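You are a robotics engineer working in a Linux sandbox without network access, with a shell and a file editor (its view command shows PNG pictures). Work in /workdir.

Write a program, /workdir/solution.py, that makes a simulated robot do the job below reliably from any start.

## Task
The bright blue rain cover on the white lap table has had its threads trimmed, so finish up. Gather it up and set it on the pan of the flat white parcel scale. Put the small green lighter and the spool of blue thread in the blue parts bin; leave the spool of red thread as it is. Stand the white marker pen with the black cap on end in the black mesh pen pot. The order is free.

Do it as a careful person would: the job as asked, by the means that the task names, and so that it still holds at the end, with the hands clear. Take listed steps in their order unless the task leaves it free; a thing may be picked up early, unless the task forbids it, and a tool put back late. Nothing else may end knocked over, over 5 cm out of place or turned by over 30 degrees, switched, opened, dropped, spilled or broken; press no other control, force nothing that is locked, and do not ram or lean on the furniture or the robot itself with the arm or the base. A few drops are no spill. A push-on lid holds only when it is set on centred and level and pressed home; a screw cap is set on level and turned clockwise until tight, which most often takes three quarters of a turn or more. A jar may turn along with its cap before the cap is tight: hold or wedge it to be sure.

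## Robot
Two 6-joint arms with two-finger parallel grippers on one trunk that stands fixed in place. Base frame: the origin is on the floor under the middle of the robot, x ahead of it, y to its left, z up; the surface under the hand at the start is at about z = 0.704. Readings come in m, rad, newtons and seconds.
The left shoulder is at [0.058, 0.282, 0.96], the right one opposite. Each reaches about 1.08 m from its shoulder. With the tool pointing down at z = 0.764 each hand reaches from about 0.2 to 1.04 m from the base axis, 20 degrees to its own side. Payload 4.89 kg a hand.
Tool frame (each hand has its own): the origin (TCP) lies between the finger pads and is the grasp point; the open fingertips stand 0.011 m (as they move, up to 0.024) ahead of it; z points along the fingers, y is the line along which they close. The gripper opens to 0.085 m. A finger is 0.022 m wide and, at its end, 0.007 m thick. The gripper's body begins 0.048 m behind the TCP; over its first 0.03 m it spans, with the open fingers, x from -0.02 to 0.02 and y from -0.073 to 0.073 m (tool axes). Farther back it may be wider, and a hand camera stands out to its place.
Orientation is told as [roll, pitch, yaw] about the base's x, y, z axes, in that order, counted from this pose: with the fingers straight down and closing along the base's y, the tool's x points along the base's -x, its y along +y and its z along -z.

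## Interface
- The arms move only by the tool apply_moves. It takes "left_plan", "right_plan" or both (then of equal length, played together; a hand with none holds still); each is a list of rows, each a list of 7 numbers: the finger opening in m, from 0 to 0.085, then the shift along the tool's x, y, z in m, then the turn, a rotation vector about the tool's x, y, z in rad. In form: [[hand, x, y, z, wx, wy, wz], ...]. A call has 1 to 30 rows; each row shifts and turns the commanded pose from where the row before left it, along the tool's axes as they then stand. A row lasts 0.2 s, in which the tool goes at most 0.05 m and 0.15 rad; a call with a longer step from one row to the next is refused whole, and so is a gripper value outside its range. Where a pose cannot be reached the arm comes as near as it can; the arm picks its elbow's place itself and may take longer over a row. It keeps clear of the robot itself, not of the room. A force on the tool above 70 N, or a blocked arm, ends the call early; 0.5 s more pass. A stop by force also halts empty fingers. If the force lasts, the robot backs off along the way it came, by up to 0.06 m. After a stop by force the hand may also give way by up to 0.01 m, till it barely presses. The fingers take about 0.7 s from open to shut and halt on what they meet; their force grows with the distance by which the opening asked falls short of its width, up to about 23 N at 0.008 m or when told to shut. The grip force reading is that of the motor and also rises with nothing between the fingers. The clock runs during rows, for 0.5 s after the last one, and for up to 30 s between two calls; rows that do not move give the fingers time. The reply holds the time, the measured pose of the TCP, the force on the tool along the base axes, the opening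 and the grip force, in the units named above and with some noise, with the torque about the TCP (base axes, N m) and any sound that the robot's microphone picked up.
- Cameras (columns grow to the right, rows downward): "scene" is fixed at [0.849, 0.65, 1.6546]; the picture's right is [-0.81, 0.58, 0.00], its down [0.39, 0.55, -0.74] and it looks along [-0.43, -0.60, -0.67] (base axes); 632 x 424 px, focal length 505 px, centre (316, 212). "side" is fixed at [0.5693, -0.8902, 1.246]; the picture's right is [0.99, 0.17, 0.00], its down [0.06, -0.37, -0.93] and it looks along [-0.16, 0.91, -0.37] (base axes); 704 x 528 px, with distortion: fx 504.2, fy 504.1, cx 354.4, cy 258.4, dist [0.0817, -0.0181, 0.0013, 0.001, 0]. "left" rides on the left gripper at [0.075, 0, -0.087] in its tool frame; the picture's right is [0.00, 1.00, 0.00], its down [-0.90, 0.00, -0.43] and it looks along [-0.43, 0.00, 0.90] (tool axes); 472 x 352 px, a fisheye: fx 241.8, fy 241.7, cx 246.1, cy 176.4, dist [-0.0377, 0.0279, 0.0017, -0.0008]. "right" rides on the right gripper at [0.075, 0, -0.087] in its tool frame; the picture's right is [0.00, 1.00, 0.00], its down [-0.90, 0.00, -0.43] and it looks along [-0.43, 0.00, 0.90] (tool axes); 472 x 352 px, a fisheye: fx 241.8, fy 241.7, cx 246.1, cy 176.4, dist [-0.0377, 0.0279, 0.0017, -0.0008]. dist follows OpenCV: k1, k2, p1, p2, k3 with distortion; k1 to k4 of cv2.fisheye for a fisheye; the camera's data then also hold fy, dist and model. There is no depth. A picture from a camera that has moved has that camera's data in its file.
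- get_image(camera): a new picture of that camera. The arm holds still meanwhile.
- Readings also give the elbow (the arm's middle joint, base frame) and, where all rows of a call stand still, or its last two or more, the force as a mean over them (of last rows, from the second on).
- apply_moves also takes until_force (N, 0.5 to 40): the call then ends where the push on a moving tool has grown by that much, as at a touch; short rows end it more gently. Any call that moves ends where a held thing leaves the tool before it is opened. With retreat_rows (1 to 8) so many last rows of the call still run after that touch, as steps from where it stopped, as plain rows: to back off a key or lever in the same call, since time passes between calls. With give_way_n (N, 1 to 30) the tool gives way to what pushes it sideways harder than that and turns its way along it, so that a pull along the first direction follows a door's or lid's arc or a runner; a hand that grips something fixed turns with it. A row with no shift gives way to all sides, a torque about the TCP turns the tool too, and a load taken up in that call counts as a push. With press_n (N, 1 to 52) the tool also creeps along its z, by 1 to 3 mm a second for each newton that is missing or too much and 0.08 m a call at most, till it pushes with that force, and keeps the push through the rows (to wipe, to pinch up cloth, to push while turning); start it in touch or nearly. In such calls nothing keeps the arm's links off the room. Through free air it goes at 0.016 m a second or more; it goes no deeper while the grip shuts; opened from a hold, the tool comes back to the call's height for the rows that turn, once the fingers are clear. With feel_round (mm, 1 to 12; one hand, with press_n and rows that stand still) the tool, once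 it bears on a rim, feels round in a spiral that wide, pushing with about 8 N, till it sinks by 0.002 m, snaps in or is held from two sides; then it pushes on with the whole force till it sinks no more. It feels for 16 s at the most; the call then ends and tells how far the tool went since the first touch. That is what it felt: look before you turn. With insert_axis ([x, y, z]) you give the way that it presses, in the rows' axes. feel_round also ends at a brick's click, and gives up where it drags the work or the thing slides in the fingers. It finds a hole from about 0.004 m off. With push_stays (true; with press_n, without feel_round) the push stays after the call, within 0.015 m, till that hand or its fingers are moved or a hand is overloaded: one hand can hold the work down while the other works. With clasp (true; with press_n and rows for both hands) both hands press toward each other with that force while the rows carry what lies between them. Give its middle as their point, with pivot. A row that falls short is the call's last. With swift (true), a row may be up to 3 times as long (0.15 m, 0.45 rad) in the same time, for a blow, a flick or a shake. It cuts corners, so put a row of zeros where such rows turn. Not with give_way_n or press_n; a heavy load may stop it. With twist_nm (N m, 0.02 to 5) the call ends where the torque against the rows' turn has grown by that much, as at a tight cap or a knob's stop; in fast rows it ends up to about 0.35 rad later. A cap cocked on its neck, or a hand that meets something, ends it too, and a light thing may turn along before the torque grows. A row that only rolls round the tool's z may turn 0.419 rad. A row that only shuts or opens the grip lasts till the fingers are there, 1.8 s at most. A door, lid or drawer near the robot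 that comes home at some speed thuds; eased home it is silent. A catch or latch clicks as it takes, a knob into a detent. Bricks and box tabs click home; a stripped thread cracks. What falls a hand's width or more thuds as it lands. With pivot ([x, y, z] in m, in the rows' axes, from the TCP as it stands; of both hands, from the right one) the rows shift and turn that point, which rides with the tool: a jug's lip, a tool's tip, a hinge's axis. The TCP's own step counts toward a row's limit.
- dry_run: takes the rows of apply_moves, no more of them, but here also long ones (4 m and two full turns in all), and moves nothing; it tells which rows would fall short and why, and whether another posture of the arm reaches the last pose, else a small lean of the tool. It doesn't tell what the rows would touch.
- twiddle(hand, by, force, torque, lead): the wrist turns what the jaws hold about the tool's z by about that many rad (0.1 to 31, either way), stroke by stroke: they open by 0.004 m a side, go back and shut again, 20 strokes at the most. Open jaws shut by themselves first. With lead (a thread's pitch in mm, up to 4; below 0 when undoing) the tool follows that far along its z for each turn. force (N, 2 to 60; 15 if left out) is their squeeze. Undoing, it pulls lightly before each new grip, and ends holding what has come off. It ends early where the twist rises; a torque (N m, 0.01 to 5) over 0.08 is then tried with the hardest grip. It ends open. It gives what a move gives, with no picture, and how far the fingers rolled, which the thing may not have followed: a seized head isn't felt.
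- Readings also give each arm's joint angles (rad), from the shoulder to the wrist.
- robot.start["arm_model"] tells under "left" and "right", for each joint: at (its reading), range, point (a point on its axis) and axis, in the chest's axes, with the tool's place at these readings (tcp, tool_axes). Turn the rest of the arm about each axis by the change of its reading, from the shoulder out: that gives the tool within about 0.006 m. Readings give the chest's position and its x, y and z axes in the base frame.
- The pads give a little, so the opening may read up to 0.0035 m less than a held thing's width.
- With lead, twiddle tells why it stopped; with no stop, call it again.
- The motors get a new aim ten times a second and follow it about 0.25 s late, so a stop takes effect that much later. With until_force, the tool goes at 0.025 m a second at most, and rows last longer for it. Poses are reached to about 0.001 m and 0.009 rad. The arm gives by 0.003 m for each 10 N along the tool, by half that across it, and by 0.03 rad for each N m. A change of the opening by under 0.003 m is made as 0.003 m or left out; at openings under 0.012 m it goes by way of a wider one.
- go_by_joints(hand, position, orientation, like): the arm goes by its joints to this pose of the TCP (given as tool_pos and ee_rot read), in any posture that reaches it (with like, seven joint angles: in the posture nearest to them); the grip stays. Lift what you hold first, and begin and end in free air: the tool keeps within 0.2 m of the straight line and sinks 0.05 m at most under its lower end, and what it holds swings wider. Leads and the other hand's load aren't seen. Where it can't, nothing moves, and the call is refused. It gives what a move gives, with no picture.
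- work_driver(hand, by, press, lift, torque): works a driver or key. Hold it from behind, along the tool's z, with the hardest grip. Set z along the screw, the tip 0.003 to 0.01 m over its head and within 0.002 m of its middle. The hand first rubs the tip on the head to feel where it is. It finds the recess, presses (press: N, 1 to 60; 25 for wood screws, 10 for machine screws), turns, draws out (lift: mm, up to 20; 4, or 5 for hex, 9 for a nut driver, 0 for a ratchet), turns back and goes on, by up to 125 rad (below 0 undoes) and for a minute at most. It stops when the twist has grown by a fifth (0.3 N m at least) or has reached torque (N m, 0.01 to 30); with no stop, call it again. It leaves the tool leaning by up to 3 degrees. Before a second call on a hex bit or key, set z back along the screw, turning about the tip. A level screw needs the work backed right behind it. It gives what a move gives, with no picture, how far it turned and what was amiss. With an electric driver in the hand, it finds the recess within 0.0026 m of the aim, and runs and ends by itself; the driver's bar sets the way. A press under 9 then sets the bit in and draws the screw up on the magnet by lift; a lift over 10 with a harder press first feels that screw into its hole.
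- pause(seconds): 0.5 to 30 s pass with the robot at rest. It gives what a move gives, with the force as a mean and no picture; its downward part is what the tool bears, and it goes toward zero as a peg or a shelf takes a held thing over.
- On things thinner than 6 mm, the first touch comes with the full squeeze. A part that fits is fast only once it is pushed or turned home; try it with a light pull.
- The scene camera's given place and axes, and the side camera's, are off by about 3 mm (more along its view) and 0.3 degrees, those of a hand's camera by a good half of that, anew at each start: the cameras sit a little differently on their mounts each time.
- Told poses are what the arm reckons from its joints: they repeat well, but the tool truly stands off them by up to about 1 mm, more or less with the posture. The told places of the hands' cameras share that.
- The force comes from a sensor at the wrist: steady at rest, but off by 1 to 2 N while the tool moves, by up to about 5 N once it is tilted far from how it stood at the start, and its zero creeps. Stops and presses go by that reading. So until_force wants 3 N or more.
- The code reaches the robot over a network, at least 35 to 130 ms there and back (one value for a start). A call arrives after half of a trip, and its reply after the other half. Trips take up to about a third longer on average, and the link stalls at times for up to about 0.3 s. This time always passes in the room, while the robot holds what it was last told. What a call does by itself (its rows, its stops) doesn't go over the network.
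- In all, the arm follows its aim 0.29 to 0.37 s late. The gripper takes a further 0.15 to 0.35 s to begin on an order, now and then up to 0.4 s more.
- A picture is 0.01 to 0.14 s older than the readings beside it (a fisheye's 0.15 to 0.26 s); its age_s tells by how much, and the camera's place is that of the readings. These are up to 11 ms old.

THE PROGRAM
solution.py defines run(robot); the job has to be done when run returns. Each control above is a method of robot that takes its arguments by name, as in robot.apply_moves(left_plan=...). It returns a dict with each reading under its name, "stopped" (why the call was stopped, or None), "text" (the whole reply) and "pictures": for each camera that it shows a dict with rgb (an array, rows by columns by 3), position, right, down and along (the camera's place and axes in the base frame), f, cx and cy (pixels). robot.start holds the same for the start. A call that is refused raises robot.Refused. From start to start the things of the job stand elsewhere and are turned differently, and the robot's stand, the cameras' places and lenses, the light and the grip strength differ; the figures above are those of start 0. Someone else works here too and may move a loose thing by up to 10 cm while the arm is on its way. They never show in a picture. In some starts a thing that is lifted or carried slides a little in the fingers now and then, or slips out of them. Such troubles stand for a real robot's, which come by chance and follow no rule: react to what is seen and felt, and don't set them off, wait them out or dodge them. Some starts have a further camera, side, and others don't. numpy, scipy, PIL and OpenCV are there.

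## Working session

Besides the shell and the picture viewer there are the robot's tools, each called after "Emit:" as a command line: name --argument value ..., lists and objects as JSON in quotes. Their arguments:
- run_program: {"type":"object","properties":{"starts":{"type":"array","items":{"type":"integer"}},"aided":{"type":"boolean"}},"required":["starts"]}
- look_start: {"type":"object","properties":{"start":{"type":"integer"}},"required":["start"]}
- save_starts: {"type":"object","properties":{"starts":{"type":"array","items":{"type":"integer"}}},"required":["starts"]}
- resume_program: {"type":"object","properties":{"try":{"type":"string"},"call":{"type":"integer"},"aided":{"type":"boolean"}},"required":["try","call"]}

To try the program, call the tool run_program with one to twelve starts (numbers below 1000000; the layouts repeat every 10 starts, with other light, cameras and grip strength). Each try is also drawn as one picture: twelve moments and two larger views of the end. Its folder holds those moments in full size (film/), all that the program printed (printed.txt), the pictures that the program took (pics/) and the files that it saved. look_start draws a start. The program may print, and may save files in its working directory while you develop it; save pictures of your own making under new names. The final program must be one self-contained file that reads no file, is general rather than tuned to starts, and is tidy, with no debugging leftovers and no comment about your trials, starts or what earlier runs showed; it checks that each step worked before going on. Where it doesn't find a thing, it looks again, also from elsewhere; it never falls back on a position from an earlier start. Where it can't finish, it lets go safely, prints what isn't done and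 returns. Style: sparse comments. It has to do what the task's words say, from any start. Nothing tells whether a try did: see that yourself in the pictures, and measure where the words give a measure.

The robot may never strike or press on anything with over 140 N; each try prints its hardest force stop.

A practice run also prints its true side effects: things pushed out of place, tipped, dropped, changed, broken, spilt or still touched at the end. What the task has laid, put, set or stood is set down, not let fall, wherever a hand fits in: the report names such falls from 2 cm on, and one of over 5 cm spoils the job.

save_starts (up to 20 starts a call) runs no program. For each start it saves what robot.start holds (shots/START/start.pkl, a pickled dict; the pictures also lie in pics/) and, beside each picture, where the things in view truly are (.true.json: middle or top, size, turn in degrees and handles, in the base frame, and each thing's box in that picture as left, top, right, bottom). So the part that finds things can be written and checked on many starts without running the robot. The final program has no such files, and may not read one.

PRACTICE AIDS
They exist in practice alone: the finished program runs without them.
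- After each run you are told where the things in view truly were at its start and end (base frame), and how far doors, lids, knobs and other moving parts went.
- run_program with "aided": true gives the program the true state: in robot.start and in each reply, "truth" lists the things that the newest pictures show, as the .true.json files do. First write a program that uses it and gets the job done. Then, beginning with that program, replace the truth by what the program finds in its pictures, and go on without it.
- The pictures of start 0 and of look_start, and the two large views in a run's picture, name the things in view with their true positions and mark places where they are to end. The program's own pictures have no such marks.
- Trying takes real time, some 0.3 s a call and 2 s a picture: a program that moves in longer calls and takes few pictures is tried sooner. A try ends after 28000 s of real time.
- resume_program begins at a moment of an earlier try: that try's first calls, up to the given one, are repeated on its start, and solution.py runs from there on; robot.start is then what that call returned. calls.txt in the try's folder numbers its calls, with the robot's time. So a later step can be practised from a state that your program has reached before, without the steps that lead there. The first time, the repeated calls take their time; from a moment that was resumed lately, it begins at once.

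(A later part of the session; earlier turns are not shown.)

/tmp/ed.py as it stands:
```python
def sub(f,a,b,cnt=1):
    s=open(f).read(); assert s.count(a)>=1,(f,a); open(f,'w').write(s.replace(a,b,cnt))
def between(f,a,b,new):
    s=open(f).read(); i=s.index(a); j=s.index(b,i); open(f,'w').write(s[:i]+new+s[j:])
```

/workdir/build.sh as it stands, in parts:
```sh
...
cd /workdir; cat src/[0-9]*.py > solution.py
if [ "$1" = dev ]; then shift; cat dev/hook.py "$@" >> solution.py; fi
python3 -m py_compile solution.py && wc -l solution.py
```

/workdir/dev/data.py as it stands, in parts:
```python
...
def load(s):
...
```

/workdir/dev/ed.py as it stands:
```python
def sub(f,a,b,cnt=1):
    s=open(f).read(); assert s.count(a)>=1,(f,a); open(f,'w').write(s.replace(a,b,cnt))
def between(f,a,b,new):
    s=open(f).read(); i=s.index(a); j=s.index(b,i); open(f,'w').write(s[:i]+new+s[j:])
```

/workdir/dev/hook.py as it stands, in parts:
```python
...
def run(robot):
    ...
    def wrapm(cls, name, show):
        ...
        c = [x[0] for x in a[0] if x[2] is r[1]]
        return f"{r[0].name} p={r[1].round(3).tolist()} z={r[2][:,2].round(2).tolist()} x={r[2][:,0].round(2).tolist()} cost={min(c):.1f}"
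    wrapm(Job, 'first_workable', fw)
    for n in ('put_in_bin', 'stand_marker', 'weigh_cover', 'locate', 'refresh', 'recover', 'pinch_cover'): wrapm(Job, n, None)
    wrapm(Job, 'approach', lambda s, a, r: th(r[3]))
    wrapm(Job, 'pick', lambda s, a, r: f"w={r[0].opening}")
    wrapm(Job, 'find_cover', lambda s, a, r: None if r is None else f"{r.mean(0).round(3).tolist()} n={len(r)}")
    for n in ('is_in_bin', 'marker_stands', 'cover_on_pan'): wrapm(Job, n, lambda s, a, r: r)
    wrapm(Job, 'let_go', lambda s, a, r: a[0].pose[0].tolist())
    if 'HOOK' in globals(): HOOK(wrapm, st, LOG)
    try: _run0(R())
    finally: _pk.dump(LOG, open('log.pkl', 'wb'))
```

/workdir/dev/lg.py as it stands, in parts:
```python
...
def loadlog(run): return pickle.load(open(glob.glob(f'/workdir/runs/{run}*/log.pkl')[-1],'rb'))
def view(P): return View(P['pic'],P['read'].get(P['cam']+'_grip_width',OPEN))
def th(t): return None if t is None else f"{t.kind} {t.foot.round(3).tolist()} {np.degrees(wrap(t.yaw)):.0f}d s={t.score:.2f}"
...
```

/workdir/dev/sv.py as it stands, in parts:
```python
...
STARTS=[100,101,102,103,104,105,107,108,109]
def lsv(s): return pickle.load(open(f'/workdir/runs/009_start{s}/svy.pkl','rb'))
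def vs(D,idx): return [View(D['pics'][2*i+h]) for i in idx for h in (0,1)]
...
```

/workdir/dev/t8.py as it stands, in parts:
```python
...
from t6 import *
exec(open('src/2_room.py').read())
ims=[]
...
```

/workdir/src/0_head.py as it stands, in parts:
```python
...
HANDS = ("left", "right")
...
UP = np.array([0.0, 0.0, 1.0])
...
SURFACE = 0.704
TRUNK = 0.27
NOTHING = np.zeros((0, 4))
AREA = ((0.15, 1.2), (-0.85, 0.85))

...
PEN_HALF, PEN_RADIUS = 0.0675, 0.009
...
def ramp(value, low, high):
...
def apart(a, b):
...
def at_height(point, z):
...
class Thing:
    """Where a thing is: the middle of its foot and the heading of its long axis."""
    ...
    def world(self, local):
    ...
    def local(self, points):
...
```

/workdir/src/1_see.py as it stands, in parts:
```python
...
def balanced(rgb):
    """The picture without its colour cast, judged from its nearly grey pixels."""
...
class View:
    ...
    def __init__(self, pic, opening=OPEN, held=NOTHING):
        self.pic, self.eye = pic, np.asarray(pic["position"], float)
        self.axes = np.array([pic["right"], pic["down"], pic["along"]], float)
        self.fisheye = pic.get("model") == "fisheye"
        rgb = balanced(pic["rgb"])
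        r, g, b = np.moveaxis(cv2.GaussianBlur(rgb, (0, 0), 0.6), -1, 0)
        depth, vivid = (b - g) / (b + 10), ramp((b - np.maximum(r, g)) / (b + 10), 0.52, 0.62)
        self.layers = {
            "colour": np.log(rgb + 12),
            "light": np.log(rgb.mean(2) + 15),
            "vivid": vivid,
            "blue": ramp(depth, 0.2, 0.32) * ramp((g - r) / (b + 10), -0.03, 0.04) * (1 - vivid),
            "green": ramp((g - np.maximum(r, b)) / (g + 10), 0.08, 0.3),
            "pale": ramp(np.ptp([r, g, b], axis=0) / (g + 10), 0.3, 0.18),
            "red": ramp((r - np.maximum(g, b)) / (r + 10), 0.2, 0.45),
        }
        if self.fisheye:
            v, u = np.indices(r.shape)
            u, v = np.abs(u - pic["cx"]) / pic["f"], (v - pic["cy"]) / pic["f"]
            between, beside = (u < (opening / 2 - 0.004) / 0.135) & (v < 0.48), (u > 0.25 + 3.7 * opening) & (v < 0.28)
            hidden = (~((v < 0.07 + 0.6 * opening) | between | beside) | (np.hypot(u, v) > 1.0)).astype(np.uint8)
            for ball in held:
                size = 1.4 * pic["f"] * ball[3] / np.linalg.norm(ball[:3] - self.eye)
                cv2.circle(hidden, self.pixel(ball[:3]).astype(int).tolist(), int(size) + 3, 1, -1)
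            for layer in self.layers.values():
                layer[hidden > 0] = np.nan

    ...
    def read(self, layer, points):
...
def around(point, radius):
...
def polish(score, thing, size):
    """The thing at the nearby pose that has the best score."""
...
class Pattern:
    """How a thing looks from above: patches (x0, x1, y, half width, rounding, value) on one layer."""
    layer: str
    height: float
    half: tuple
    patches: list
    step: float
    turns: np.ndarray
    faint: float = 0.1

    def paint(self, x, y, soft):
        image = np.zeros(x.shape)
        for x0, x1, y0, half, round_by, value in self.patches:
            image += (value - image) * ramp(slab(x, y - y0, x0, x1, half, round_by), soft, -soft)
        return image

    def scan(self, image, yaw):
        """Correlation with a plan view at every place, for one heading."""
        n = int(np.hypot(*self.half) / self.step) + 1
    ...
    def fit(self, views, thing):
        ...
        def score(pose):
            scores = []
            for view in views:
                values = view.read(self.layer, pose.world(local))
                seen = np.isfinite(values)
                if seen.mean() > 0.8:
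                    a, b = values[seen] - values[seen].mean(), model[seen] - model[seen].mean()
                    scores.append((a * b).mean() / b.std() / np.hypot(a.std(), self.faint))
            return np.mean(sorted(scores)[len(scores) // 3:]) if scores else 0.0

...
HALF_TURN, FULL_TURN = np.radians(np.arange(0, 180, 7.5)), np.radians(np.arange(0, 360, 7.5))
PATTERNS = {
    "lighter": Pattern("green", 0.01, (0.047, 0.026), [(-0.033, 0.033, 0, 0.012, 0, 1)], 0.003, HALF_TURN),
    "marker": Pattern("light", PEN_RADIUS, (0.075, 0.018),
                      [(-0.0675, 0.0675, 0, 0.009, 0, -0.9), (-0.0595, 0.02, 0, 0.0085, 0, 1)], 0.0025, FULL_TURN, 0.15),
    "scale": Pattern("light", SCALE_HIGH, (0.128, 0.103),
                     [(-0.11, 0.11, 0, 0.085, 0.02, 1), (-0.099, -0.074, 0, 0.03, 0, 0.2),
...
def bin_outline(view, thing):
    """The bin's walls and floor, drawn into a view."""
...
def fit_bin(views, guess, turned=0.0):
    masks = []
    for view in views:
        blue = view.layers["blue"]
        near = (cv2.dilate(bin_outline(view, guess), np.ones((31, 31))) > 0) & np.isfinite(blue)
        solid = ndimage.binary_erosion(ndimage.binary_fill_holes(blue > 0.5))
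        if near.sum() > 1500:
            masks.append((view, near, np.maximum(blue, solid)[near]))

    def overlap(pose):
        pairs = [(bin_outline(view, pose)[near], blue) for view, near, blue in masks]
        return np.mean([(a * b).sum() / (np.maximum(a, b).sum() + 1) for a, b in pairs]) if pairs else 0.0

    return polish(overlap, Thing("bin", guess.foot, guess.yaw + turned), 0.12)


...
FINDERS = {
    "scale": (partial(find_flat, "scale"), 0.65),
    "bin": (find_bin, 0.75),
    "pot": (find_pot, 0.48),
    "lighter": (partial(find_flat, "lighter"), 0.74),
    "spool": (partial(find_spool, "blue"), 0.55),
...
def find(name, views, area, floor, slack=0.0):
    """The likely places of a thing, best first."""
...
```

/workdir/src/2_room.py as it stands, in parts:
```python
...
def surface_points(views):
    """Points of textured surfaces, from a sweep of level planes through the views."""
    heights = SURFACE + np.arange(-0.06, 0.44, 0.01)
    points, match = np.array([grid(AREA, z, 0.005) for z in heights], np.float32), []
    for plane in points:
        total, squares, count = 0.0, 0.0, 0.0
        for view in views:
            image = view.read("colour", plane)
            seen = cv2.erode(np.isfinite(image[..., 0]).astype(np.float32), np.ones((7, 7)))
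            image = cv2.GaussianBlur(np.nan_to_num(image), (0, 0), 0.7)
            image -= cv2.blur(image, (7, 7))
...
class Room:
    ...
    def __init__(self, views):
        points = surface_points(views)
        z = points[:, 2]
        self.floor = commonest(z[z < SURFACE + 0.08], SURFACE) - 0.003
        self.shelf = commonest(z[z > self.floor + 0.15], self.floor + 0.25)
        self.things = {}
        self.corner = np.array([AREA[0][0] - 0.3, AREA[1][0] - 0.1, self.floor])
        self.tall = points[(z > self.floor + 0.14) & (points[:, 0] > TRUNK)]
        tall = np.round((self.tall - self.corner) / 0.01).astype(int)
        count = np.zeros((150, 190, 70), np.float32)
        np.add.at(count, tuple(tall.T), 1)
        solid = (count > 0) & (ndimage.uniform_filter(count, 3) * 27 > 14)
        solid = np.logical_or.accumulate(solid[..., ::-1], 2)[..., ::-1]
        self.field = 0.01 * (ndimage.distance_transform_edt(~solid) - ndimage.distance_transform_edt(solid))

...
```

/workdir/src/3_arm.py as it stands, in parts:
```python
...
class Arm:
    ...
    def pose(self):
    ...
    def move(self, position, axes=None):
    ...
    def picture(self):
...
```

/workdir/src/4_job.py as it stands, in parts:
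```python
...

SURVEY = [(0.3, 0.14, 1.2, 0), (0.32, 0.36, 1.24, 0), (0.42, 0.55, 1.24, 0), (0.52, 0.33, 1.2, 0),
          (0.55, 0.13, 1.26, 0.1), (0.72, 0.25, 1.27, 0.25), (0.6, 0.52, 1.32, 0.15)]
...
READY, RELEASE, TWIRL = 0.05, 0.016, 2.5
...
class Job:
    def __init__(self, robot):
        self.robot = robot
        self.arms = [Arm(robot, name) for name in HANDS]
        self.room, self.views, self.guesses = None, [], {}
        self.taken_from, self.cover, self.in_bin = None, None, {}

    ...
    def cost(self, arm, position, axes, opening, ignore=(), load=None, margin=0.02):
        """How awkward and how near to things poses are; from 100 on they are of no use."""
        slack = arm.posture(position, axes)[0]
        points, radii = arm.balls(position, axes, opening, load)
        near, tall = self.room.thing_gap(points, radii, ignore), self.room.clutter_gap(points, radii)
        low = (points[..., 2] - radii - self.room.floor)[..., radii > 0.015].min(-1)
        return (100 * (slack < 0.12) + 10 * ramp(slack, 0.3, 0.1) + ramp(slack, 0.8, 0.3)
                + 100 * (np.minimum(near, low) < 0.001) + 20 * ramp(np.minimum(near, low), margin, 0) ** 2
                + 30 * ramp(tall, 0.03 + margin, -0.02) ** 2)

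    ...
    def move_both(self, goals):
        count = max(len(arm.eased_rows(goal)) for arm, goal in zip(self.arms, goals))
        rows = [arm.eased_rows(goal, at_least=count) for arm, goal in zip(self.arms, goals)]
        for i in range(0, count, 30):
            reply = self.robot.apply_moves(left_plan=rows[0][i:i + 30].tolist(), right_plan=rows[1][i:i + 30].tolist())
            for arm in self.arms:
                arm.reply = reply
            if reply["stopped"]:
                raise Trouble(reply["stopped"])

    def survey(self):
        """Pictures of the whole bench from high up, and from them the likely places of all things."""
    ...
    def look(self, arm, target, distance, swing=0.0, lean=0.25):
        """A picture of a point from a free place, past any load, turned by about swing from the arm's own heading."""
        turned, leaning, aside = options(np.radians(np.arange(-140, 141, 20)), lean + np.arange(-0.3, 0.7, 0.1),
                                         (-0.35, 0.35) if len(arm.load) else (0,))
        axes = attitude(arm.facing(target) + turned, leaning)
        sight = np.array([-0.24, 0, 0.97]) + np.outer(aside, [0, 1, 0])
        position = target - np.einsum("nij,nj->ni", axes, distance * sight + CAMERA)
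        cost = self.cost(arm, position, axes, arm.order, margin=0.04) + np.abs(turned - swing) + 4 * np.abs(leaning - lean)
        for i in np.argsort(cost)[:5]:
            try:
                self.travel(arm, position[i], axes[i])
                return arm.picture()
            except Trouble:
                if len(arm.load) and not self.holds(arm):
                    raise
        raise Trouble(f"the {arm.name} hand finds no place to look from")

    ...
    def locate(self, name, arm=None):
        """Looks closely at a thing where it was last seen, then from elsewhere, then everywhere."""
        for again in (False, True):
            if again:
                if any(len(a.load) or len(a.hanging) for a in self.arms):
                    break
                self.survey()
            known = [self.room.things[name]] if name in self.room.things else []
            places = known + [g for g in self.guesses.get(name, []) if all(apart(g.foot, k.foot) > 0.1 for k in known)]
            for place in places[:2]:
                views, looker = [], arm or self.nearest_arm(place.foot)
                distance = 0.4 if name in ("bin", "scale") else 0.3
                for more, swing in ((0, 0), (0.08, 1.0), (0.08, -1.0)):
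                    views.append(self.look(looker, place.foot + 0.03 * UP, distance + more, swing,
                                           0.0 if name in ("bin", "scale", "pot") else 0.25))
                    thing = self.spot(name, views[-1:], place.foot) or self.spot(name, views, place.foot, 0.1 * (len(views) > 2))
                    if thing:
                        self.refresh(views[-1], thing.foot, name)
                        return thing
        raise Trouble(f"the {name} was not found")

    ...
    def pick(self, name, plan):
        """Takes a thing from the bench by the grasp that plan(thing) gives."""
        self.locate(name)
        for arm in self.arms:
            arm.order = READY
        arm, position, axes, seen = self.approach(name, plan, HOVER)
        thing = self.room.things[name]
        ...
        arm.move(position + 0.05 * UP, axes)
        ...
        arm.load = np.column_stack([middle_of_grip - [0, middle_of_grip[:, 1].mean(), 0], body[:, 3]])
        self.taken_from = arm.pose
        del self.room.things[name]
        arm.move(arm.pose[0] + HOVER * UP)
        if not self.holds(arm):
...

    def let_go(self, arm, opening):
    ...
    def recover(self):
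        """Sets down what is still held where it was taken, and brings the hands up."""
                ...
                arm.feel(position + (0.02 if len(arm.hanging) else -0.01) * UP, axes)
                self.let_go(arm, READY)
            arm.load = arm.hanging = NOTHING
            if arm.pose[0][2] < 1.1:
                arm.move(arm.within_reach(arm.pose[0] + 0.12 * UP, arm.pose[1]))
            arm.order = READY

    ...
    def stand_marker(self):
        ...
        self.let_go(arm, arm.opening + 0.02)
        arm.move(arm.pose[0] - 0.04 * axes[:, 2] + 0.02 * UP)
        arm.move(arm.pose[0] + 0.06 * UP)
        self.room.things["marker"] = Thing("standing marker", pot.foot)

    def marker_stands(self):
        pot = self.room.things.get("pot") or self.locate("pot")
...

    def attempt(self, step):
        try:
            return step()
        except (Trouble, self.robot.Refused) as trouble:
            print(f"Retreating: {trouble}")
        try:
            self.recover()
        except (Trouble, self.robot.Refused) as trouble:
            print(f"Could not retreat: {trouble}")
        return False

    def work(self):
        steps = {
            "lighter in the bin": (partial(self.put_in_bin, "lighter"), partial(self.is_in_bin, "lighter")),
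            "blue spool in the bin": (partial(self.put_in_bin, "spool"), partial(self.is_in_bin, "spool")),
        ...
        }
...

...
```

View /workdir/dev/m2.png

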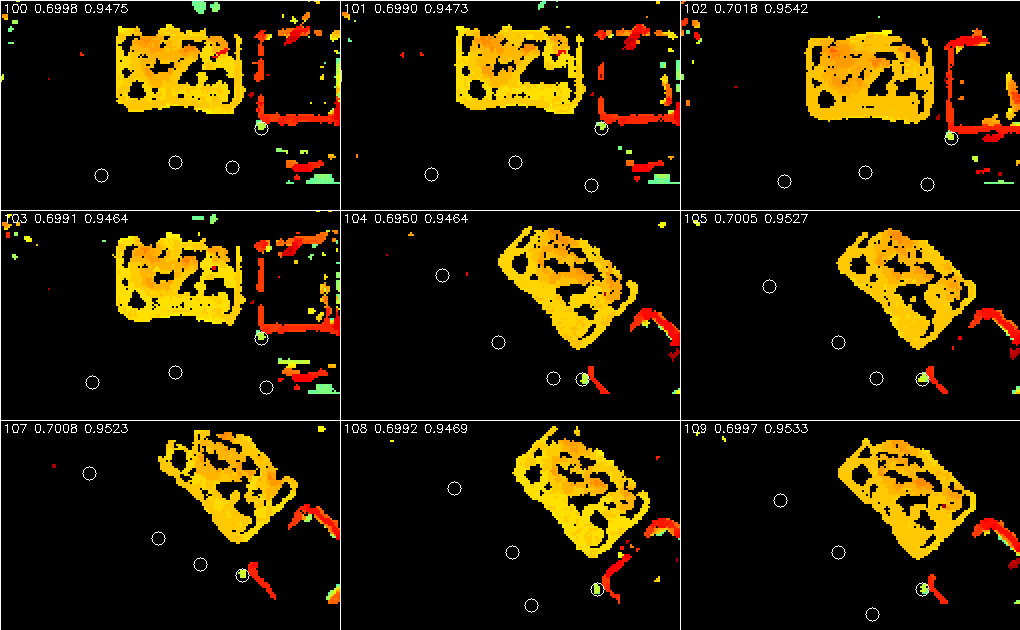

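View /workdir/dev/m1.png

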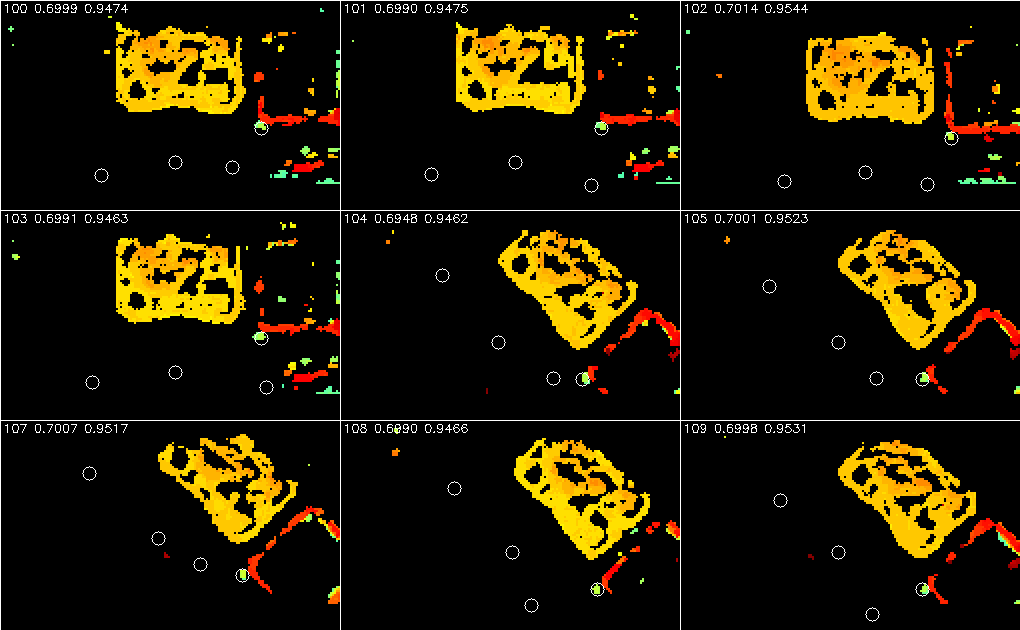

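```bash
cd /workdir && cat dev/t6.py | head -30; cat > dev/sv2.py <<'EOF'
exec(open('/workdir/dev/sv.py').read().split("if __name__")[0])
NAME={'scale':'parcel scale pan','bin':'parts bin','pot':'pen pot','lighter':'thread lighter','spool':'thread spool','marker':'marker pen','red spool':'thread spoolR'}
for s in STARTS:
    D=lsv(s); V=vs(D,range(15)); out=[]
    for k in FINDERS:
        t0=time.time(); f=FINDERS[k][0](V,AREA,0.7); f.sort(key=lambda t:-t.score)
        t=D['truth'].get(NAME[k])
        if t is None: out.append(f'{k} {th(f[0])}'); continue
        c=t.get('centre',t.get('top')); e=apart(c,f[0].foot); rest=[g.score for g in f if apart(g.foot,c)>0.05]
        out.append(f'{k[:4]} {1000*e:.0f}mm {f[0].score:.2f}/{max(rest,default=0):.2f} {time.time()-t0:.0f}s')
    print(s,' | '.join(out),flush=True)
EOF
time python3 dev/sv2.py
```

```text
import sys,time,glob;sys.path.insert(0,'dev')
from data import *
exec(open('src/0_head.py').read()+open('src/1_see.py').read())
def true(D,k):
    if k=='red spool':
        p=D['T']['scale'];R=turn(UP*(p[3]+np.pi/2));return np.append(p[:3]+R@[0.012,-0.44,0],0)
    t=D['T'][k].copy()
    if k=='scale': t[3]+=np.pi/2; t[:2]-=0.018*heading(t[3])[:2]
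    if k=='bin': t[3]-=np.pi/2
    if k=='lighter': t[:2]+=0.0077*heading(t[3])[:2]
    return t
def show(k,L,t):
    a=L[0]; dy=wrap(a.yaw-t[3]) if k!='lighter' else wrap(2*(a.yaw-t[3]))/2
    o=[b.score for b in L if apart(b.foot,a.foot)>0.02 or b.kind!=a.kind]
    return f"{apart(a.foot,t)*1000:4.1f}mm {np.degrees(dy) if k not in('pot','spool','red spool') else 0:4.1f}d {a.score:.2f}/{max(o,default=0):.2f}"
if __name__=='__main__':
  Ds=[load(s) for s in range(20,30)]
  for D in Ds: D['V']=[View(P) for P in D['survey']+[D['start']['pictures'][c] for c in HANDS]]
  for k in sys.argv[1:]:
    print(k)
    for D in Ds:
        t=true(D,k);t0=time.time()
        a=find(k,D['V'],AREA,0.7,9);t1=time.time()
        b=find(k,[View(D['close'].get(k,D['close']['pot']))],around(t,0.25 if k in('bin','scale') else 0.15),0.7,9)
        print('  ',show(k,a,t),' | ',show(k,b,t),f' {t1-t0:.1f}s {time.time()-t1:.1f}s')
100 scal 17mm 0.84/0.39 3s | bin 4mm 0.88/0.65 3s | pot 1mm 0.63/0.17 3s | ligh 5mm 0.91/0.53 2s | spoo 1mm 0.70/0.19 5s | red spool spool [0.399, -0.47, 0.7] 0d s=0.78 | mark 2mm 0.80/0.37 6s
101 scal 13mm 0.82/0.49 3s | bin 5mm 0.87/0.00 3s | pot 4mm 0.71/0.19 3s | ligh 8mm 0.91/0.54 2s | spoo 5mm 0.71/0.44 5s | red spool spool [0.402, -0.472, 0.7] 0d s=0.79 | mark 5mm 0.79/0.37 7s
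102 scal 15mm 0.84/0.49 3s | bin 4mm 0.83/0.00 3s | pot 3mm 0.70/0.20 3s | ligh 8mm 0.92/0.56 2s | spoo 2mm 0.69/0.32 5s | red spool spool [0.351, -0.518, 0.7] 0d s=0.82 | mark 2mm 0.82/0.47 7s
103 scal 18mm 0.83/0.46 3s | bin 5mm 0.89/0.00 4s | pot 1mm 0.64/0.21 4s | ligh 8mm 0.87/0.53 2s | spoo 2mm 0.69/0.24 5s | red spool spool [0.4, -0.471, 0.7] 0d s=0.78 | mark 2mm 0.77/0.37 7s
104 scal 17mm 0.83/0.45 3s | bin 7mm 0.87/0.00 4s | pot 1mm 0.62/0.19 3s | ligh 7mm 0.88/0.53 2s | spoo 2mm 0.61/0.52 6s | red spool spool [0.234, -0.262, 0.7] 0d s=0.81 | mark 2mm 0.79/0.36 6s
105 scal 17mm 0.81/0.36 2s | bin 10mm 0.89/0.00 3s | pot 1mm 0.66/0.21 3s | ligh 7mm 0.90/0.54 2s | spoo 1mm 0.64/0.20 5s | red spool spool [0.236, -0.26, 0.7] 0d s=0.78 | mark 4mm 0.75/0.43 6s
107 scal 16mm 0.82/0.46 3s | bin 12mm 0.88/0.71 4s | pot 1mm 0.59/0.17 4s | ligh 7mm 0.89/0.55 2s | spoo 3mm 0.63/0.20 6s | red spool spool [0.303, -0.263, 0.7] 0d s=0.73 | mark 3mm 0.71/0.39 6s
108 scal 19mm 0.83/0.36 3s | bin 8mm 0.86/0.00 5s | pot 2mm 0.68/0.17 4s | ligh 4mm 0.91/0.58 2s | spoo 2mm 0.68/0.24 6s | red spool spool [0.234, -0.33, 0.7] 0d s=0.80 | mark 1mm 0.82/0.36 6s
109 scal 17mm 0.84/0.31 3s | bin 10mm 0.91/0.00 5s | pot 0mm 0.68/0.20 4s | ligh 5mm 0.92/0.54 2s | spoo 2mm 0.75/0.23 6s | red spool spool [0.234, -0.262, 0.7] 0d s=0.83 | mark 3mm 0.81/0.49 7s
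real	4m8.313s
user	4m12.903s
sys	0m15.295s
```

```bash
cd /workdir && cat > /tmp/e1.py <<'EOF'
import sys; sys.path.insert(0,'dev')
from ed import *
f='src/1_see.py'
sub(f,'''    faint: float = 0.1
''','''    faint: float = 0.1
    bulge: float = 0.0
''')
sub(f,'''                values = view.read(self.layer, pose.world(local))
                seen = np.isfinite(values)
                if seen.mean() > 0.8:''','''                facing = pose.local(view.eye) * [0, 1, 1]
                values = view.read(self.layer, pose.world(local + self.bulge * facing / np.linalg.norm(facing)))
                seen = np.isfinite(values)
                if seen.mean() > 0.8:''')
sub(f,'''    "marker": Pattern("light", PEN_RADIUS, (0.075, 0.018),
                      [(-0.0675, 0.0675, 0, 0.009, 0, -0.9), (-0.0595, 0.02, 0, 0.0085, 0, 1)], 0.0025, FULL_TURN, 0.15),''','''    "marker": Pattern("light", PEN_RADIUS, (0.075, 0.018),
                      [(-0.0675, 0.0675, 0, 0.009, 0, -0.9), (-0.0595, 0.02, 0, 0.0085, 0, 1)], 0.0025, FULL_TURN,
                      faint=0.15, bulge=0.007),''')
EOF
python3 /tmp/e1.py
cat > dev/t10.py <<'EOF'
exec(open('/workdir/dev/lg.py').read())
def tr(P,n):
    for t in P['truth'] or []:
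        if t['name']==n: return t
runs=sys.argv[2:]
for run in runs:
    L=loadlog(run)
    for i,P in enumerate(L['pics']):
        c=P['ctx']
        if sys.argv[1]=='marker' and c.endswith(('locate:marker','approach:marker')) and tr(P,'marker pen') and P['cam'] in HANDS:
            t=tr(P,'marker pen'); V=[view(P)]; out=[]
            for b in (0,0.005,0.007,0.009):
                PATTERNS['marker'].bulge=b
                f=find('marker',V,around(t['centre'],0.15),0.7,9)[0]; out.append(f"{(1000*f.local(t['centre'])[:2]).round(1)} {f.score:.2f}")
            print(run,i,c[-16:],' | '.join(out),(f.local(V[0].eye)).round(2))
EOF
python3 dev/t10.py marker 008_start31 008_start32 008_start34 008_start37 006
```

```text
008_start31 25 er/locate:marker [ 2.6 -1.2] 0.76 | [ 1.3 -3.6] 0.77 | [ 1.1 -3.5] 0.77 | [ 0.9 -1.3] 0.76 [ 0.04 -0.11  0.31]
008_start31 26 /approach:marker [-6.9 -0.2] 0.78 | [-1.4 -0.2] 0.79 | [ 1.1 -0.2] 0.79 | [ 3.2 -0.1] 0.78 [-0.16  0.    0.15]
008_start31 27 er/locate:marker [ 0.6 -2.6] 0.77 | [-0.1 -2.4] 0.77 | [-0.4 -2.4] 0.77 | [-0.6 -2.3] 0.77 [ 0.03 -0.11  0.31]
008_start31 28 /approach:marker [-6.6 -0.2] 0.78 | [-1.1 -0.1] 0.79 | [ 1.4 -0. ] 0.79 | [ 3.9 -0. ] 0.79 [-0.16  0.    0.15]
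008_start32 25 er/locate:marker [-0.9 -4.4] 0.83 | [-1.7 -4.4] 0.84 | [-1.9 -4.5] 0.84 | [-2.2 -4.5] 0.84 [0.04 0.08 0.32]
008_start32 26 /approach:marker [ 9.  -2.7] 0.79 | [ 2.4 -2.4] 0.80 | [-0.5 -2.5] 0.80 | [-3.6 -2.4] 0.48 [ 0.16 -0.    0.15]
008_start32 40 er/locate:marker [-0.9 -4.3] 0.84 | [-1.8 -4.4] 0.85 | [-2.1 -4.5] 0.85 | [-2.4 -4.5] 0.85 [0.04 0.08 0.32]
008_start32 41 /approach:marker [-2.9  0.2] 0.81 | [0.  0.2] 0.84 | [1.4 0.2] 0.84 | [2.9 0.2] 0.84 [-0.13  0.    0.18]
008_start34 28 er/locate:marker [ 4.6 -2.6] 0.81 | [ 2.6 -2.6] 0.82 | [ 1.8 -2.5] 0.82 | [ 1.  -2.5] 0.82 [ 0.1 -0.1  0.3]
008_start34 29 /approach:marker [-1.7 -2.6] 0.81 | [-1.1 -2.6] 0.81 | [-0.7 -2.5] 0.81 | [-0.6 -2.5] 0.80 [-0.05 -0.    0.23]
008_start34 49 er/locate:marker [ 4.2 -2.3] 0.81 | [ 2.  -2.1] 0.82 | [ 1.3 -2.1] 0.82 | [ 0.4 -2.1] 0.82 [ 0.1 -0.1  0.3]
008_start34 50 /approach:marker [ 0.4 -2.3] 0.81 | [ 0.2 -2.4] 0.81 | [ 0.  -2.3] 0.80 | [-0.4 -2.3] 0.80 [-0.01  0.    0.22]
008_start37 27 er/locate:marker [-0.8 -0.5] 0.82 | [ 0.3 -0.6] 0.82 | [ 0.7 -0.6] 0.81 | [ 1.1 -0.6] 0.81 [-0.08  0.08  0.31]
008_start37 28 /approach:marker [ 2.7 -1.9] 0.82 | [ 1.8 -1.9] 0.82 | [ 1.3 -1.9] 0.82 | [ 0.7 -1.9] 0.81 [0.05 0.   0.23]
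006 33 er/locate:marker [ 5.6 -0.3] 0.76 | [ 3.  -0.2] 0.77 | [ 1.9 -0.2] 0.78 | [ 0.9 -0.2] 0.78 [ 0.13 -0.05  0.3 ]
006 66 er/locate:marker [ 5.4 -0.4] 0.76 | [ 2.8 -0.4] 0.77 | [ 1.7 -0.3] 0.78 | [ 0.7 -0.4] 0.78 [ 0.13 -0.05  0.3 ]
006 89 er/locate:marker [ 5.6 -0.5] 0.76 | [ 3.  -0.5] 0.77 | [ 1.8 -0.5] 0.77 | [ 0.7 -0.4] 0.77 [ 0.13 -0.05  0.3 ]
006 112 er/locate:marker [4.5 0.1] 0.76 | [1.9 0.1] 0.77 | [0.9 0.1] 0.77 | [-0.2  0.1] 0.77 [ 0.13 -0.05  0.3 ]
```

```bash
cd /workdir && cat > dev/t11.py <<'EOF'
exec(open('/workdir/dev/lg.py').read())
def tr(P,n):
    for t in P['truth'] or []:
        if t['name']==n: return t
def fit2(views,guess,lo,hi,mode):
    masks=[]
    for view in views:
        rgb=balanced(view.pic['rgb']); r,g,b=np.moveaxis(cv2.GaussianBlur(rgb,(0,0),0.6),-1,0)
        depth=(b-g)/(b+10)
        blue=view.layers['blue']; weak=ramp(depth,lo,hi)*ramp((g - r) / (b + 10), -0.06, 0.0)*(1-view.layers['vivid'])
        near=(cv2.dilate(bin_outline(view,guess),np.ones((31,31)))>0)&np.isfinite(blue)
        solid=ndimage.binary_erosion(ndimage.binary_fill_holes(blue>0.5))
        masks.append((view,near,np.maximum(blue,solid)[near],np.maximum(weak,solid)[near]))
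    def overlap(pose):
        s=[]
        for view,near,blue,weak in masks:
            a=bin_outline(view,pose)[near]
            if mode==0: s.append((a*weak).sum()/(np.maximum(a,blue).sum()+1))
            else: s.append((a*weak).sum()/(np.maximum(a,weak).sum()+1))
        return np.mean(s)
    return polish(overlap,Thing('bin',guess.foot,guess.yaw),0.12)
E=[]
for run in sys.argv[1:]:
    L=loadlog(run)
    for i,P in enumerate(L['pics']):
        c=P['ctx']
        if c.endswith(('locate:bin','approach:bin','is_in_bin:lighter')) and tr(P,'parts bin') and P['cam'] in HANDS:
            t=tr(P,'parts bin'); V=[view(P)]; out=[]
            f=find('bin',V,around(t['centre'],0.3),0.7,9)[0]
            fs=[f,fit2(V,f,0.08,0.14,0),fit2(V,f,0.12,0.2,0),fit2(V,f,0.12,0.2,1)]
            E.append([g.local(t['centre'])[:2] for g in fs])
            print(run[-2:],i,c[-12:],' | '.join(f"{(1000*g.local(t['centre'])[:2]).round(0)} {g.score:.2f}" for g in fs),(f.local(V[0].eye)).round(2))
E=np.array(E)*1000; print(E.mean(0),E.std(0),np.abs(E).max(0))
EOF
python3 dev/t11.py 008_start31 008_start32 008_start34 008_start37
```

```text
31 14 r/locate:bin [-1. -0.] 0.97 | [-0.  0.] 1.00 | [-0. -0.] 0.99 | [-0. -0.] 0.98 [ 0.03 -0.09  0.42]
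31 17 approach:bin [-0.  1.] 0.70 | [-1.  2.] 0.75 | [-0.  2.] 0.74 | [-1.  2.] 0.74 [ 0.06 -0.04  0.3 ]
31 18 _bin:lighter [-1.  2.] 0.98 | [-1.  2.] 0.99 | [-1.  2.] 0.98 | [-1.  2.] 0.96 [ 0.02 -0.05  0.4 ]
31 19 l/locate:bin [-1.  1.] 0.98 | [-1.  1.] 1.00 | [-1.  0.] 0.99 | [-1.  0.] 0.98 [ 0.03 -0.09  0.42]
31 22 approach:bin [-15.  -2.] 0.85 | [-16.  -2.] 0.88 | [-16.  -2.] 0.87 | [-16.  -2.] 0.86 [0.06 0.04 0.29]
32 14 r/locate:bin [2. 2.] 0.98 | [2. 2.] 0.99 | [2. 2.] 0.98 | [2. 2.] 0.96 [-0.07 -0.07  0.42]
32 17 approach:bin [3. 6.] 0.75 | [3. 6.] 0.79 | [3. 6.] 0.79 | [3. 6.] 0.78 [-0.02 -0.05  0.3 ]
32 18 _bin:lighter [2. 2.] 0.98 | [2. 1.] 0.98 | [2. 1.] 0.98 | [2. 2.] 0.96 [-0.04 -0.04  0.41]
32 19 l/locate:bin [2. 2.] 0.97 | [2. 2.] 0.98 | [2. 2.] 0.98 | [2. 1.] 0.96 [-0.07 -0.07  0.42]
32 22 approach:bin [-2.  3.] 0.96 | [-0.  4.] 0.96 | [-0.  3.] 0.96 | [-1.  4.] 0.95 [-0.01 -0.04  0.28]
34 14 r/locate:bin [-2.  1.] 0.98 | [-2.  1.] 0.98 | [-2.  1.] 0.98 | [-2.  2.] 0.97 [ 0.05 -0.07  0.42]
34 17 _bin:lighter [-1.  1.] 0.98 | [-1.  1.] 0.98 | [-1.  1.] 0.98 | [-1.  2.] 0.97 [ 0.06 -0.07  0.4 ]
34 18 _bin:lighter [-1. -1.] 0.98 | [-1. -1.] 0.99 | [-1. -1.] 0.99 | [-1. -1.] 0.97 [0.05 0.02 0.41]
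34 19 _bin:lighter [-1.  2.] 0.98 | [-1.  2.] 0.99 | [-1.  2.] 0.99 | [-0.  2.] 0.97 [-0.03 -0.04  0.41]
34 20 l/locate:bin [-2.  2.] 0.97 | [-2.  2.] 0.98 | [-2.  2.] 0.98 | [-2.  1.] 0.96 [ 0.06 -0.07  0.42]
34 23 approach:bin [ -3. -11.] 0.89 | [-2. -1.] 0.96 | [-2. -1.] 0.94 | [-2. -1.] 0.94 [ 0.03 -0.12  0.27]
34 24 n/locate:bin [-0. -5.] 0.90 | [-0. -2.] 0.99 | [ 0. -3.] 0.97 | [-0. -2.] 0.97 [-0.04 -0.17  0.42]
34 25 approach:bin [ -3. -12.] 0.90 | [-2. -0.] 0.96 | [-2. -1.] 0.95 | [-2. -1.] 0.95 [ 0.02 -0.11  0.27]
34 42 r/locate:bin [-2.  1.] 0.98 | [-2.  1.] 0.98 | [-2.  1.] 0.98 | [-2.  2.] 0.97 [ 0.06 -0.07  0.42]
34 45 _bin:lighter [-1.  1.] 0.98 | [-1.  1.] 0.99 | [-1.  1.] 0.98 | [-2.  2.] 0.97 [ 0.06 -0.07  0.4 ]
34 46 _bin:lighter [-1. -2.] 0.98 | [-1. -2.] 0.99 | [-1. -2.] 0.99 | [-1. -1.] 0.97 [0.05 0.03 0.41]
34 47 _bin:lighter [-1.  2.] 0.98 | [-1.  2.] 0.99 | [-1.  2.] 0.99 | [-1.  2.] 0.97 [-0.03 -0.04  0.41]
34 54 r/locate:bin [-1.  1.] 0.98 | [-1.  1.] 0.99 | [-2.  0.] 0.98 | [-2.  0.] 0.97 [ 0.06 -0.07  0.42]
34 57 approach:bin [-22.  -3.] 0.80 | [-23.  -3.] 0.80 | [-22.  -3.] 0.80 | [-23.  -3.] 0.79 [0.02 0.05 0.3 ]
34 58 _bin:lighter [-1.  1.] 0.98 | [-1.  1.] 0.98 | [-1.  1.] 0.98 | [-2.  1.] 0.97 [ 0.06 -0.07  0.4 ]
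37 14 r/locate:bin [2. 4.] 0.94 | [2. 5.] 1.00 | [2. 4.] 0.99 | [2. 4.] 0.98 [-0.03  0.12  0.41]
37 17 _bin:lighter [0. 5.] 0.94 | [0. 4.] 1.00 | [0. 4.] 0.99 | [1. 4.] 0.98 [-0.04  0.12  0.39]
37 18 _bin:lighter [-2.  0.] 0.98 | [-2.  0.] 0.99 | [-2.  0.] 0.99 | [-2.  1.] 0.96 [-0.01 -0.02  0.41]
37 19 _bin:lighter [2. 2.] 0.97 | [2. 2.] 1.00 | [2. 2.] 1.00 | [2. 2.] 0.99 [0.09 0.1  0.39]
37 20 l/locate:bin [1. 5.] 0.93 | [1. 4.] 1.00 | [1. 4.] 0.99 | [2. 4.] 0.98 [-0.04  0.13  0.41]
37 24 approach:bin [-1.  1.] 0.88 | [0. 2.] 0.90 | [-0.  1.] 0.89 | [0. 2.] 0.89 [-0.05 -0.05  0.3 ]
37 41 r/locate:bin [1. 5.] 0.94 | [1. 5.] 1.00 | [1. 5.] 0.99 | [2. 4.] 0.98 [-0.04  0.13  0.41]
37 44 approach:bin [ 2. -1.] 0.71 | [ 1. -1.] 0.75 | [ 2. -1.] 0.74 | [ 1. -2.] 0.73 [0.04 0.04 0.3 ]
37 45 _bin:lighter [1. 5.] 0.94 | [1. 4.] 1.00 | [1. 4.] 0.99 | [2. 4.] 0.98 [-0.04  0.12  0.39]
[[-1.327  0.559]
 [-1.298  1.302]
 [-1.277  1.168]
 [-1.356  1.288]] [[4.711 3.764]
 [4.77  2.121]
 [4.749 2.151]
 [4.962 2.168]] [[22.42  11.686]
 [22.724  5.925]
 [22.489  5.679]
 [23.316  5.911]]
```

```bash
cd /workdir && cat > /tmp/e2.py <<'EOF'
import sys; sys.path.insert(0,'dev')
from ed import *
f='src/1_see.py'
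sub(f,'''            "green": ramp(''','''            "bluish": ramp(depth, 0.12, 0.2) * ramp((g - r) / (b + 10), -0.06, 0) * (1 - vivid),
            "green": ramp(''')
sub(f,'''        blue = view.layers["blue"]
        near = (cv2.dilate(bin_outline(view, guess), np.ones((31, 31))) > 0) & np.isfinite(blue)
        solid = ndimage.binary_erosion(ndimage.binary_fill_holes(blue > 0.5))''','''        blue = view.layers["bluish"]
        near = (cv2.dilate(bin_outline(view, guess), np.ones((31, 31))) > 0) & np.isfinite(blue)
        solid = ndimage.binary_erosion(ndimage.binary_fill_holes(view.layers["blue"] > 0.5))''')
f='src/4_job.py'
between(f,'SURVEY = [','BODIES','''# Where each hand takes pictures of the bench, as (x, y to its own side, z, lean); it rests at the last.
SURVEY = [(0.3, 0.14, 1.2, 0), (0.27, 0.16, 1.33, 0.2), (0.28, 0.38, 1.33, 0.2), (0.32, 0.36, 1.24, 0),
          (0.3, 0.6, 1.33, 0.25), (0.42, 0.55, 1.24, 0), (0.48, 0.58, 1.34, -0.2), (0.45, 0.33, 1.32, -0.15),
          (0.52, 0.33, 1.2, 0), (0.42, 0.14, 1.36, 0), (0.55, 0.13, 1.26, 0.1), (0.64, 0.18, 1.34, 0.35),
          (0.72, 0.25, 1.27, 0.25), (0.62, 0.38, 1.36, 0.3), (0.6, 0.52, 1.32, 0.15)]
''')
EOF
python3 /tmp/e2.py
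cat > dev/sv3.py <<'EOF'
exec(open('/workdir/dev/sv.py').read().split("if __name__")[0])
for s in STARTS:
    D=lsv(s); fn=f'/tmp/sp15_{s}.npy'
    if not os.path.exists(fn): np.save(fn,surface_points(vs(D,range(15))))
    X=np.load(fn); z=X[:,2]
    T=X[(z>0.84)&(X[:,0]>TRUNK)]
    corner=np.array([AREA[0][0] - 0.3, AREA[1][0] - 0.1, 0.7]); c=np.round((T-corner)/0.01).astype(int)
    count=np.zeros((150,190,70),np.float32); np.add.at(count,tuple(c.T),1)
    solid=(count>0)&(ndimage.uniform_filter(count,3)*27>14)
    lab,n=ndimage.label(ndimage.binary_dilation(solid,iterations=1),np.ones((3,3,3))); lab*=solid
    b=D['truth']['bottle cap']; b=b.get('centre',b.get('top')); out=[]
    for i in range(1,n+1):
        p=np.argwhere(lab==i)*0.01+corner; k=int(count[lab==i].sum()); m=p.mean(0)
        if apart(m,b)<0.04 and m[2]<0.95: out.append(f'BOTTLE {k} z{p[:,2].min():.2f}-{p[:,2].max():.2f}')
        elif m[0]<1.0 and k<400: out.append(f'{m.round(2).tolist()} {k}')
    print(s,'; '.join(out))
    zz=z[z<0.784]; v,cn=np.unique(zz,return_counts=True); print('    ',dict(zip(v.round(3).tolist(),cn.tolist())))
EOF
python3 dev/sv3.py
```

```text
100 [0.28, -0.8, 0.84] 97; [0.36, -0.79, 1.08] 17; [0.36, -0.71, 1.03] 75; [0.4, -0.7, 0.98] 6; BOTTLE 85 z0.85-0.89; [0.62, -0.47, 1.03] 192; [0.79, -0.45, 1.03] 59; [0.8, -0.46, 1.12] 30; [0.91, -0.24, 1.07] 146; [0.98, 0.8, 0.87] 63
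     {0.6439999938011169: 10, 0.6539999842643738: 25, 0.6639999747276306: 53, 0.6740000247955322: 509, 0.6840000152587891: 2316, 0.6940000057220459: 9470, 0.7039999961853027: 15508, 0.7139999866485596: 6800, 0.7239999771118164: 2491, 0.734000027179718: 1599, 0.7440000176429749: 1130, 0.7540000081062317: 579, 0.7639999985694885: 416, 0.7739999890327454: 328}
101 BOTTLE 71 z0.85-0.89; [0.71, -0.8, 1.0] 230; [0.71, -0.47, 1.0] 49; [0.8, -0.85, 0.87] 282; [0.76, -0.45, 1.05] 5; [0.81, -0.46, 1.12] 25; [0.82, -0.45, 1.02] 8; [0.82, -0.84, 0.99] 1; [0.89, -0.85, 0.95] 49; [0.89, -0.47, 1.05] 30; [0.91, -0.24, 1.06] 133; [0.92, 0.53, 1.04] 4; [1.0, 0.72, 0.94] 3
     {0.6539999842643738: 2, 0.6639999747276306: 47, 0.6740000247955322: 484, 0.6840000152587891: 2161, 0.6940000057220459: 11467, 0.7039999961853027: 13718, 0.7139999866485596: 6144, 0.7239999771118164: 2289, 0.734000027179718: 1481, 0.7440000176429749: 975, 0.7540000081062317: 646, 0.7639999985694885: 416, 0.7739999890327454: 276}
102 [0.28, -0.79, 0.85] 43; [0.33, -0.79, 1.1] 46; [0.48, -0.62, 1.12] 5; BOTTLE 95 z0.86-0.90; [0.57, -0.68, 0.97] 14; [0.61, -0.73, 0.96] 12; [0.62, -0.46, 1.11] 14; [0.67, 0.81, 0.97] 16; [0.87, -0.28, 1.08] 67
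     {0.6439999938011169: 29, 0.6539999842643738: 29, 0.6639999747276306: 57, 0.6740000247955322: 546, 0.6840000152587891: 1798, 0.6940000057220459: 6035, 0.7039999961853027: 15119, 0.7139999866485596: 8684, 0.7239999771118164: 3475, 0.734000027179718: 1437, 0.7440000176429749: 896, 0.7540000081062317: 494, 0.7639999985694885: 475, 0.7739999890327454: 458}
103 [0.28, -0.8, 0.85] 104; [0.35, -0.72, 1.03] 76; [0.35, -0.79, 1.1] 45; BOTTLE 90 z0.85-0.89; [0.68, -0.46, 1.02] 8; [0.79, -0.85, 0.89] 275; [0.76, -0.72, 1.03] 28; [0.75, -0.45, 1.05] 12; [0.75, -0.37, 1.07] 6; [0.81, -0.44, 1.02] 48; [0.8, -0.46, 1.12] 27; [0.82, 0.65, 1.0] 15; [0.88, -0.84, 1.02] 19; [0.9, -0.23, 1.07] 140; [0.9, -0.46, 1.04] 2; [0.92, -0.72, 0.93] 1; [0.94, -0.84, 0.85] 15; [0.97, 0.79, 0.87] 72
     {0.6539999842643738: 1, 0.6639999747276306: 19, 0.6740000247955322: 260, 0.6840000152587891: 1930, 0.6940000057220459: 11040, 0.7039999961853027: 14601, 0.7139999866485596: 6153, 0.7239999771118164: 2375, 0.734000027179718: 1395, 0.7440000176429749: 1287, 0.7540000081062317: 1106, 0.7639999985694885: 547, 0.7739999890327454: 332}
104 [0.29, -0.84, 0.87] 105; [0.33, -0.44, 1.02] 234; BOTTLE 129 z0.84-0.89; [0.47, -0.83, 1.08] 28; [0.63, -0.68, 0.89] 122; [0.97, 0.61, 1.07] 1
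     {0.6439999938011169: 4, 0.6539999842643738: 3, 0.6639999747276306: 34, 0.6740000247955322: 58, 0.6840000152587891: 563, 0.6940000057220459: 8452, 0.7039999961853027: 8636, 0.7139999866485596: 3230, 0.7239999771118164: 1227, 0.734000027179718: 993, 0.7440000176429749: 1143, 0.7540000081062317: 1003, 0.7639999985694885: 961, 0.7739999890327454: 1140}
105 [0.29, -0.84, 0.88] 157; [0.35, -0.43, 1.03] 223; BOTTLE 138 z0.85-0.90; [0.48, -0.83, 1.07] 9; [0.51, -0.52, 1.04] 16; [0.56, -0.56, 1.05] 79; [0.63, -0.68, 0.89] 16; [0.92, -0.37, 1.08] 8; [1.0, 0.16, 1.09] 42
     {0.6539999842643738: 16, 0.6639999747276306: 1, 0.6740000247955322: 20, 0.6840000152587891: 305, 0.6940000057220459: 4241, 0.7039999961853027: 11854, 0.7139999866485596: 4212, 0.7239999771118164: 2289, 0.734000027179718: 1041, 0.7440000176429749: 1029, 0.7540000081062317: 979, 0.7639999985694885: 942, 0.7739999890327454: 1224}
107 [0.4, -0.46, 1.03] 386; BOTTLE 66 z0.88-0.90; [0.52, -0.47, 1.05] 3; [0.7, -0.69, 0.88] 54; [0.97, 0.58, 1.09] 11
     {0.6539999842643738: 4, 0.6639999747276306: 16, 0.6740000247955322: 111, 0.6840000152587891: 400, 0.6940000057220459: 3639, 0.7039999961853027: 10552, 0.7139999866485596: 3943, 0.7239999771118164: 1975, 0.734000027179718: 1036, 0.7440000176429749: 654, 0.7540000081062317: 619, 0.7639999985694885: 689, 0.7739999890327454: 710}
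108 BOTTLE 75 z0.88-0.90; [0.36, -0.84, 0.84] 3; [0.52, -0.56, 0.92] 18; [0.55, -0.64, 1.04] 25
     {0.6439999938011169: 12, 0.6539999842643738: 1, 0.6639999747276306: 10, 0.6740000247955322: 59, 0.6840000152587891: 408, 0.6940000057220459: 6587, 0.7039999961853027: 11723, 0.7139999866485596: 3666, 0.7239999771118164: 1539, 0.734000027179718: 1041, 0.7440000176429749: 911, 0.7540000081062317: 591, 0.7639999985694885: 745, 0.7739999890327454: 948}
109 [0.28, -0.84, 0.87] 64; [0.35, -0.43, 1.03] 236; BOTTLE 111 z0.84-0.89; [0.47, -0.83, 1.08] 25; [1.0, 0.16, 1.09] 29
     {0.6539999842643738: 1, 0.6639999747276306: 33, 0.6740000247955322: 18, 0.6840000152587891: 223, 0.6940000057220459: 5368, 0.7039999961853027: 11269, 0.7139999866485596: 3470, 0.7239999771118164: 1553, 0.734000027179718: 941, 0.7440000176429749: 935, 0.7540000081062317: 838, 0.7639999985694885: 922, 0.7739999890327454: 1005}
```

```bash
cd /workdir && cat > /tmp/e3.py <<'EOF'
import sys; sys.path.insert(0,'dev')
from ed import *
f='src/2_room.py'
sub(f,'np.arange(-0.06, 0.44, 0.01)','np.arange(-0.06, 0.415, 0.01)')
sub(f,'''        solid = np.logical_or.acc''','''        lumps, _ = ndimage.label(ndimage.maximum_filter(solid, 3))
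        solid &= np.bincount(lumps.ravel(), (count * solid).ravel())[lumps] > 20
        solid = np.logical_or.acc''')
f='src/4_job.py'
sub(f,'''        return (100 * (slack < 0.12) + 10 * ramp(slack, 0.3, 0.1) + ramp(slack, 0.8, 0.3)
''','''        front = (points[..., 0] - radii)[..., FOREARM_END:].min(-1)
        return (100 * (slack < 0.12) + 10 * ramp(slack, 0.3, 0.1) + ramp(slack, 0.8, 0.3) + 6 * ramp(front, 0.18, 0.1)
''')
sub(f,'''        cost = self.cost(arm, position, axes, arm.order, margin=0.04) + np.abs(turned - swing) + 4 * np.abs(leaning - lean)
''','''        cost = (self.cost(arm, position, axes, arm.order, margin=0.04) + np.abs(turned - swing)
                + 4 * np.abs(leaning - lean) + 6 * ramp(lean - leaning, 0.1, 0.3))
''')
sub(f,'''        arm.move(arm.pose[0] - 0.04 * axes[:, 2] + 0.02 * UP)
        arm.move(arm.pose[0] + 0.06 * UP)
        self.room.things["marker"] = Thing("standing marker", pot.foot)
''','''        self.room.things["marker"] = Thing("standing marker", pot.foot)
        arm.move(arm.pose[0] + 0.09 * UP)
''')
sub(f,'''        self.taken_from, self.cover, self.in_bin = None, None, {}''','''        self.taken, self.taken_from, self.cover, self.in_bin = None, None, None, {}''')
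sub(f,'''        self.taken_from = arm.pose
        del self.room.things[name]
''','''        self.taken, self.taken_from, self.guesses[name] = name, arm.pose, [seen]
        del self.room.things[name]
        self.in_bin.pop(name, None)
''')
sub(f,'''                self.let_go(arm, READY)
            arm.load = arm.hanging = NOTHING
''','''                self.let_go(arm, READY)
            elif len(arm.load):
                self.guesses[self.taken].insert(0, Thing(self.taken, at_height(arm.pose[0], self.room.floor)))
            arm.load = arm.hanging = NOTHING
''')
between(f,'    def attempt(self, step):','        steps = {','''    def attempt(self, step):
        """Tells whether a step or a check went through; after a trouble the hands retreat."""
        try:
            return step() in (None, True)
        except (Trouble, self.robot.Refused) as trouble:
            print(f"Retreating: {trouble}")
        try:
            self.recover()
        except (Trouble, self.robot.Refused) as trouble:
            print(f"Could not retreat: {trouble}")
        return False

    def work(self):
''')
between(f,'        self.survey()\n        for _ in range(4):','        for arm in self.arms:\n            self.attempt(partial','''        if not any(self.attempt(self.survey) for _ in range(3)):
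            return left
        for again in range(3):
            for name in list(left):
                do, check = (partial(self.attempt, step) for step in steps[name])
                if (again and check()) or any(do() and check() for _ in range(3)):
                    left.remove(name)
''')
sub('src/0_head.py','TRUNK = 0.27\n','TRUNK = 0.27\nFOREARM_END = 8\n')
s=open('dev/hook.py').read()
s=s.replace("    wrapm(Job, 'let_go',","""    lg0 = Job.let_go
    def lg1(s, arm, o):
        if 'truth' in robot.start: arm.picture()
        return lg0(s, arm, o)
    Job.let_go = lg1
    wrapm(Job, 'let_go',""")
open('dev/hook.py','w').write(s)
EOF
python3 /tmp/e3.py && ./build.sh dev
```

```text
1356 solution.py
```

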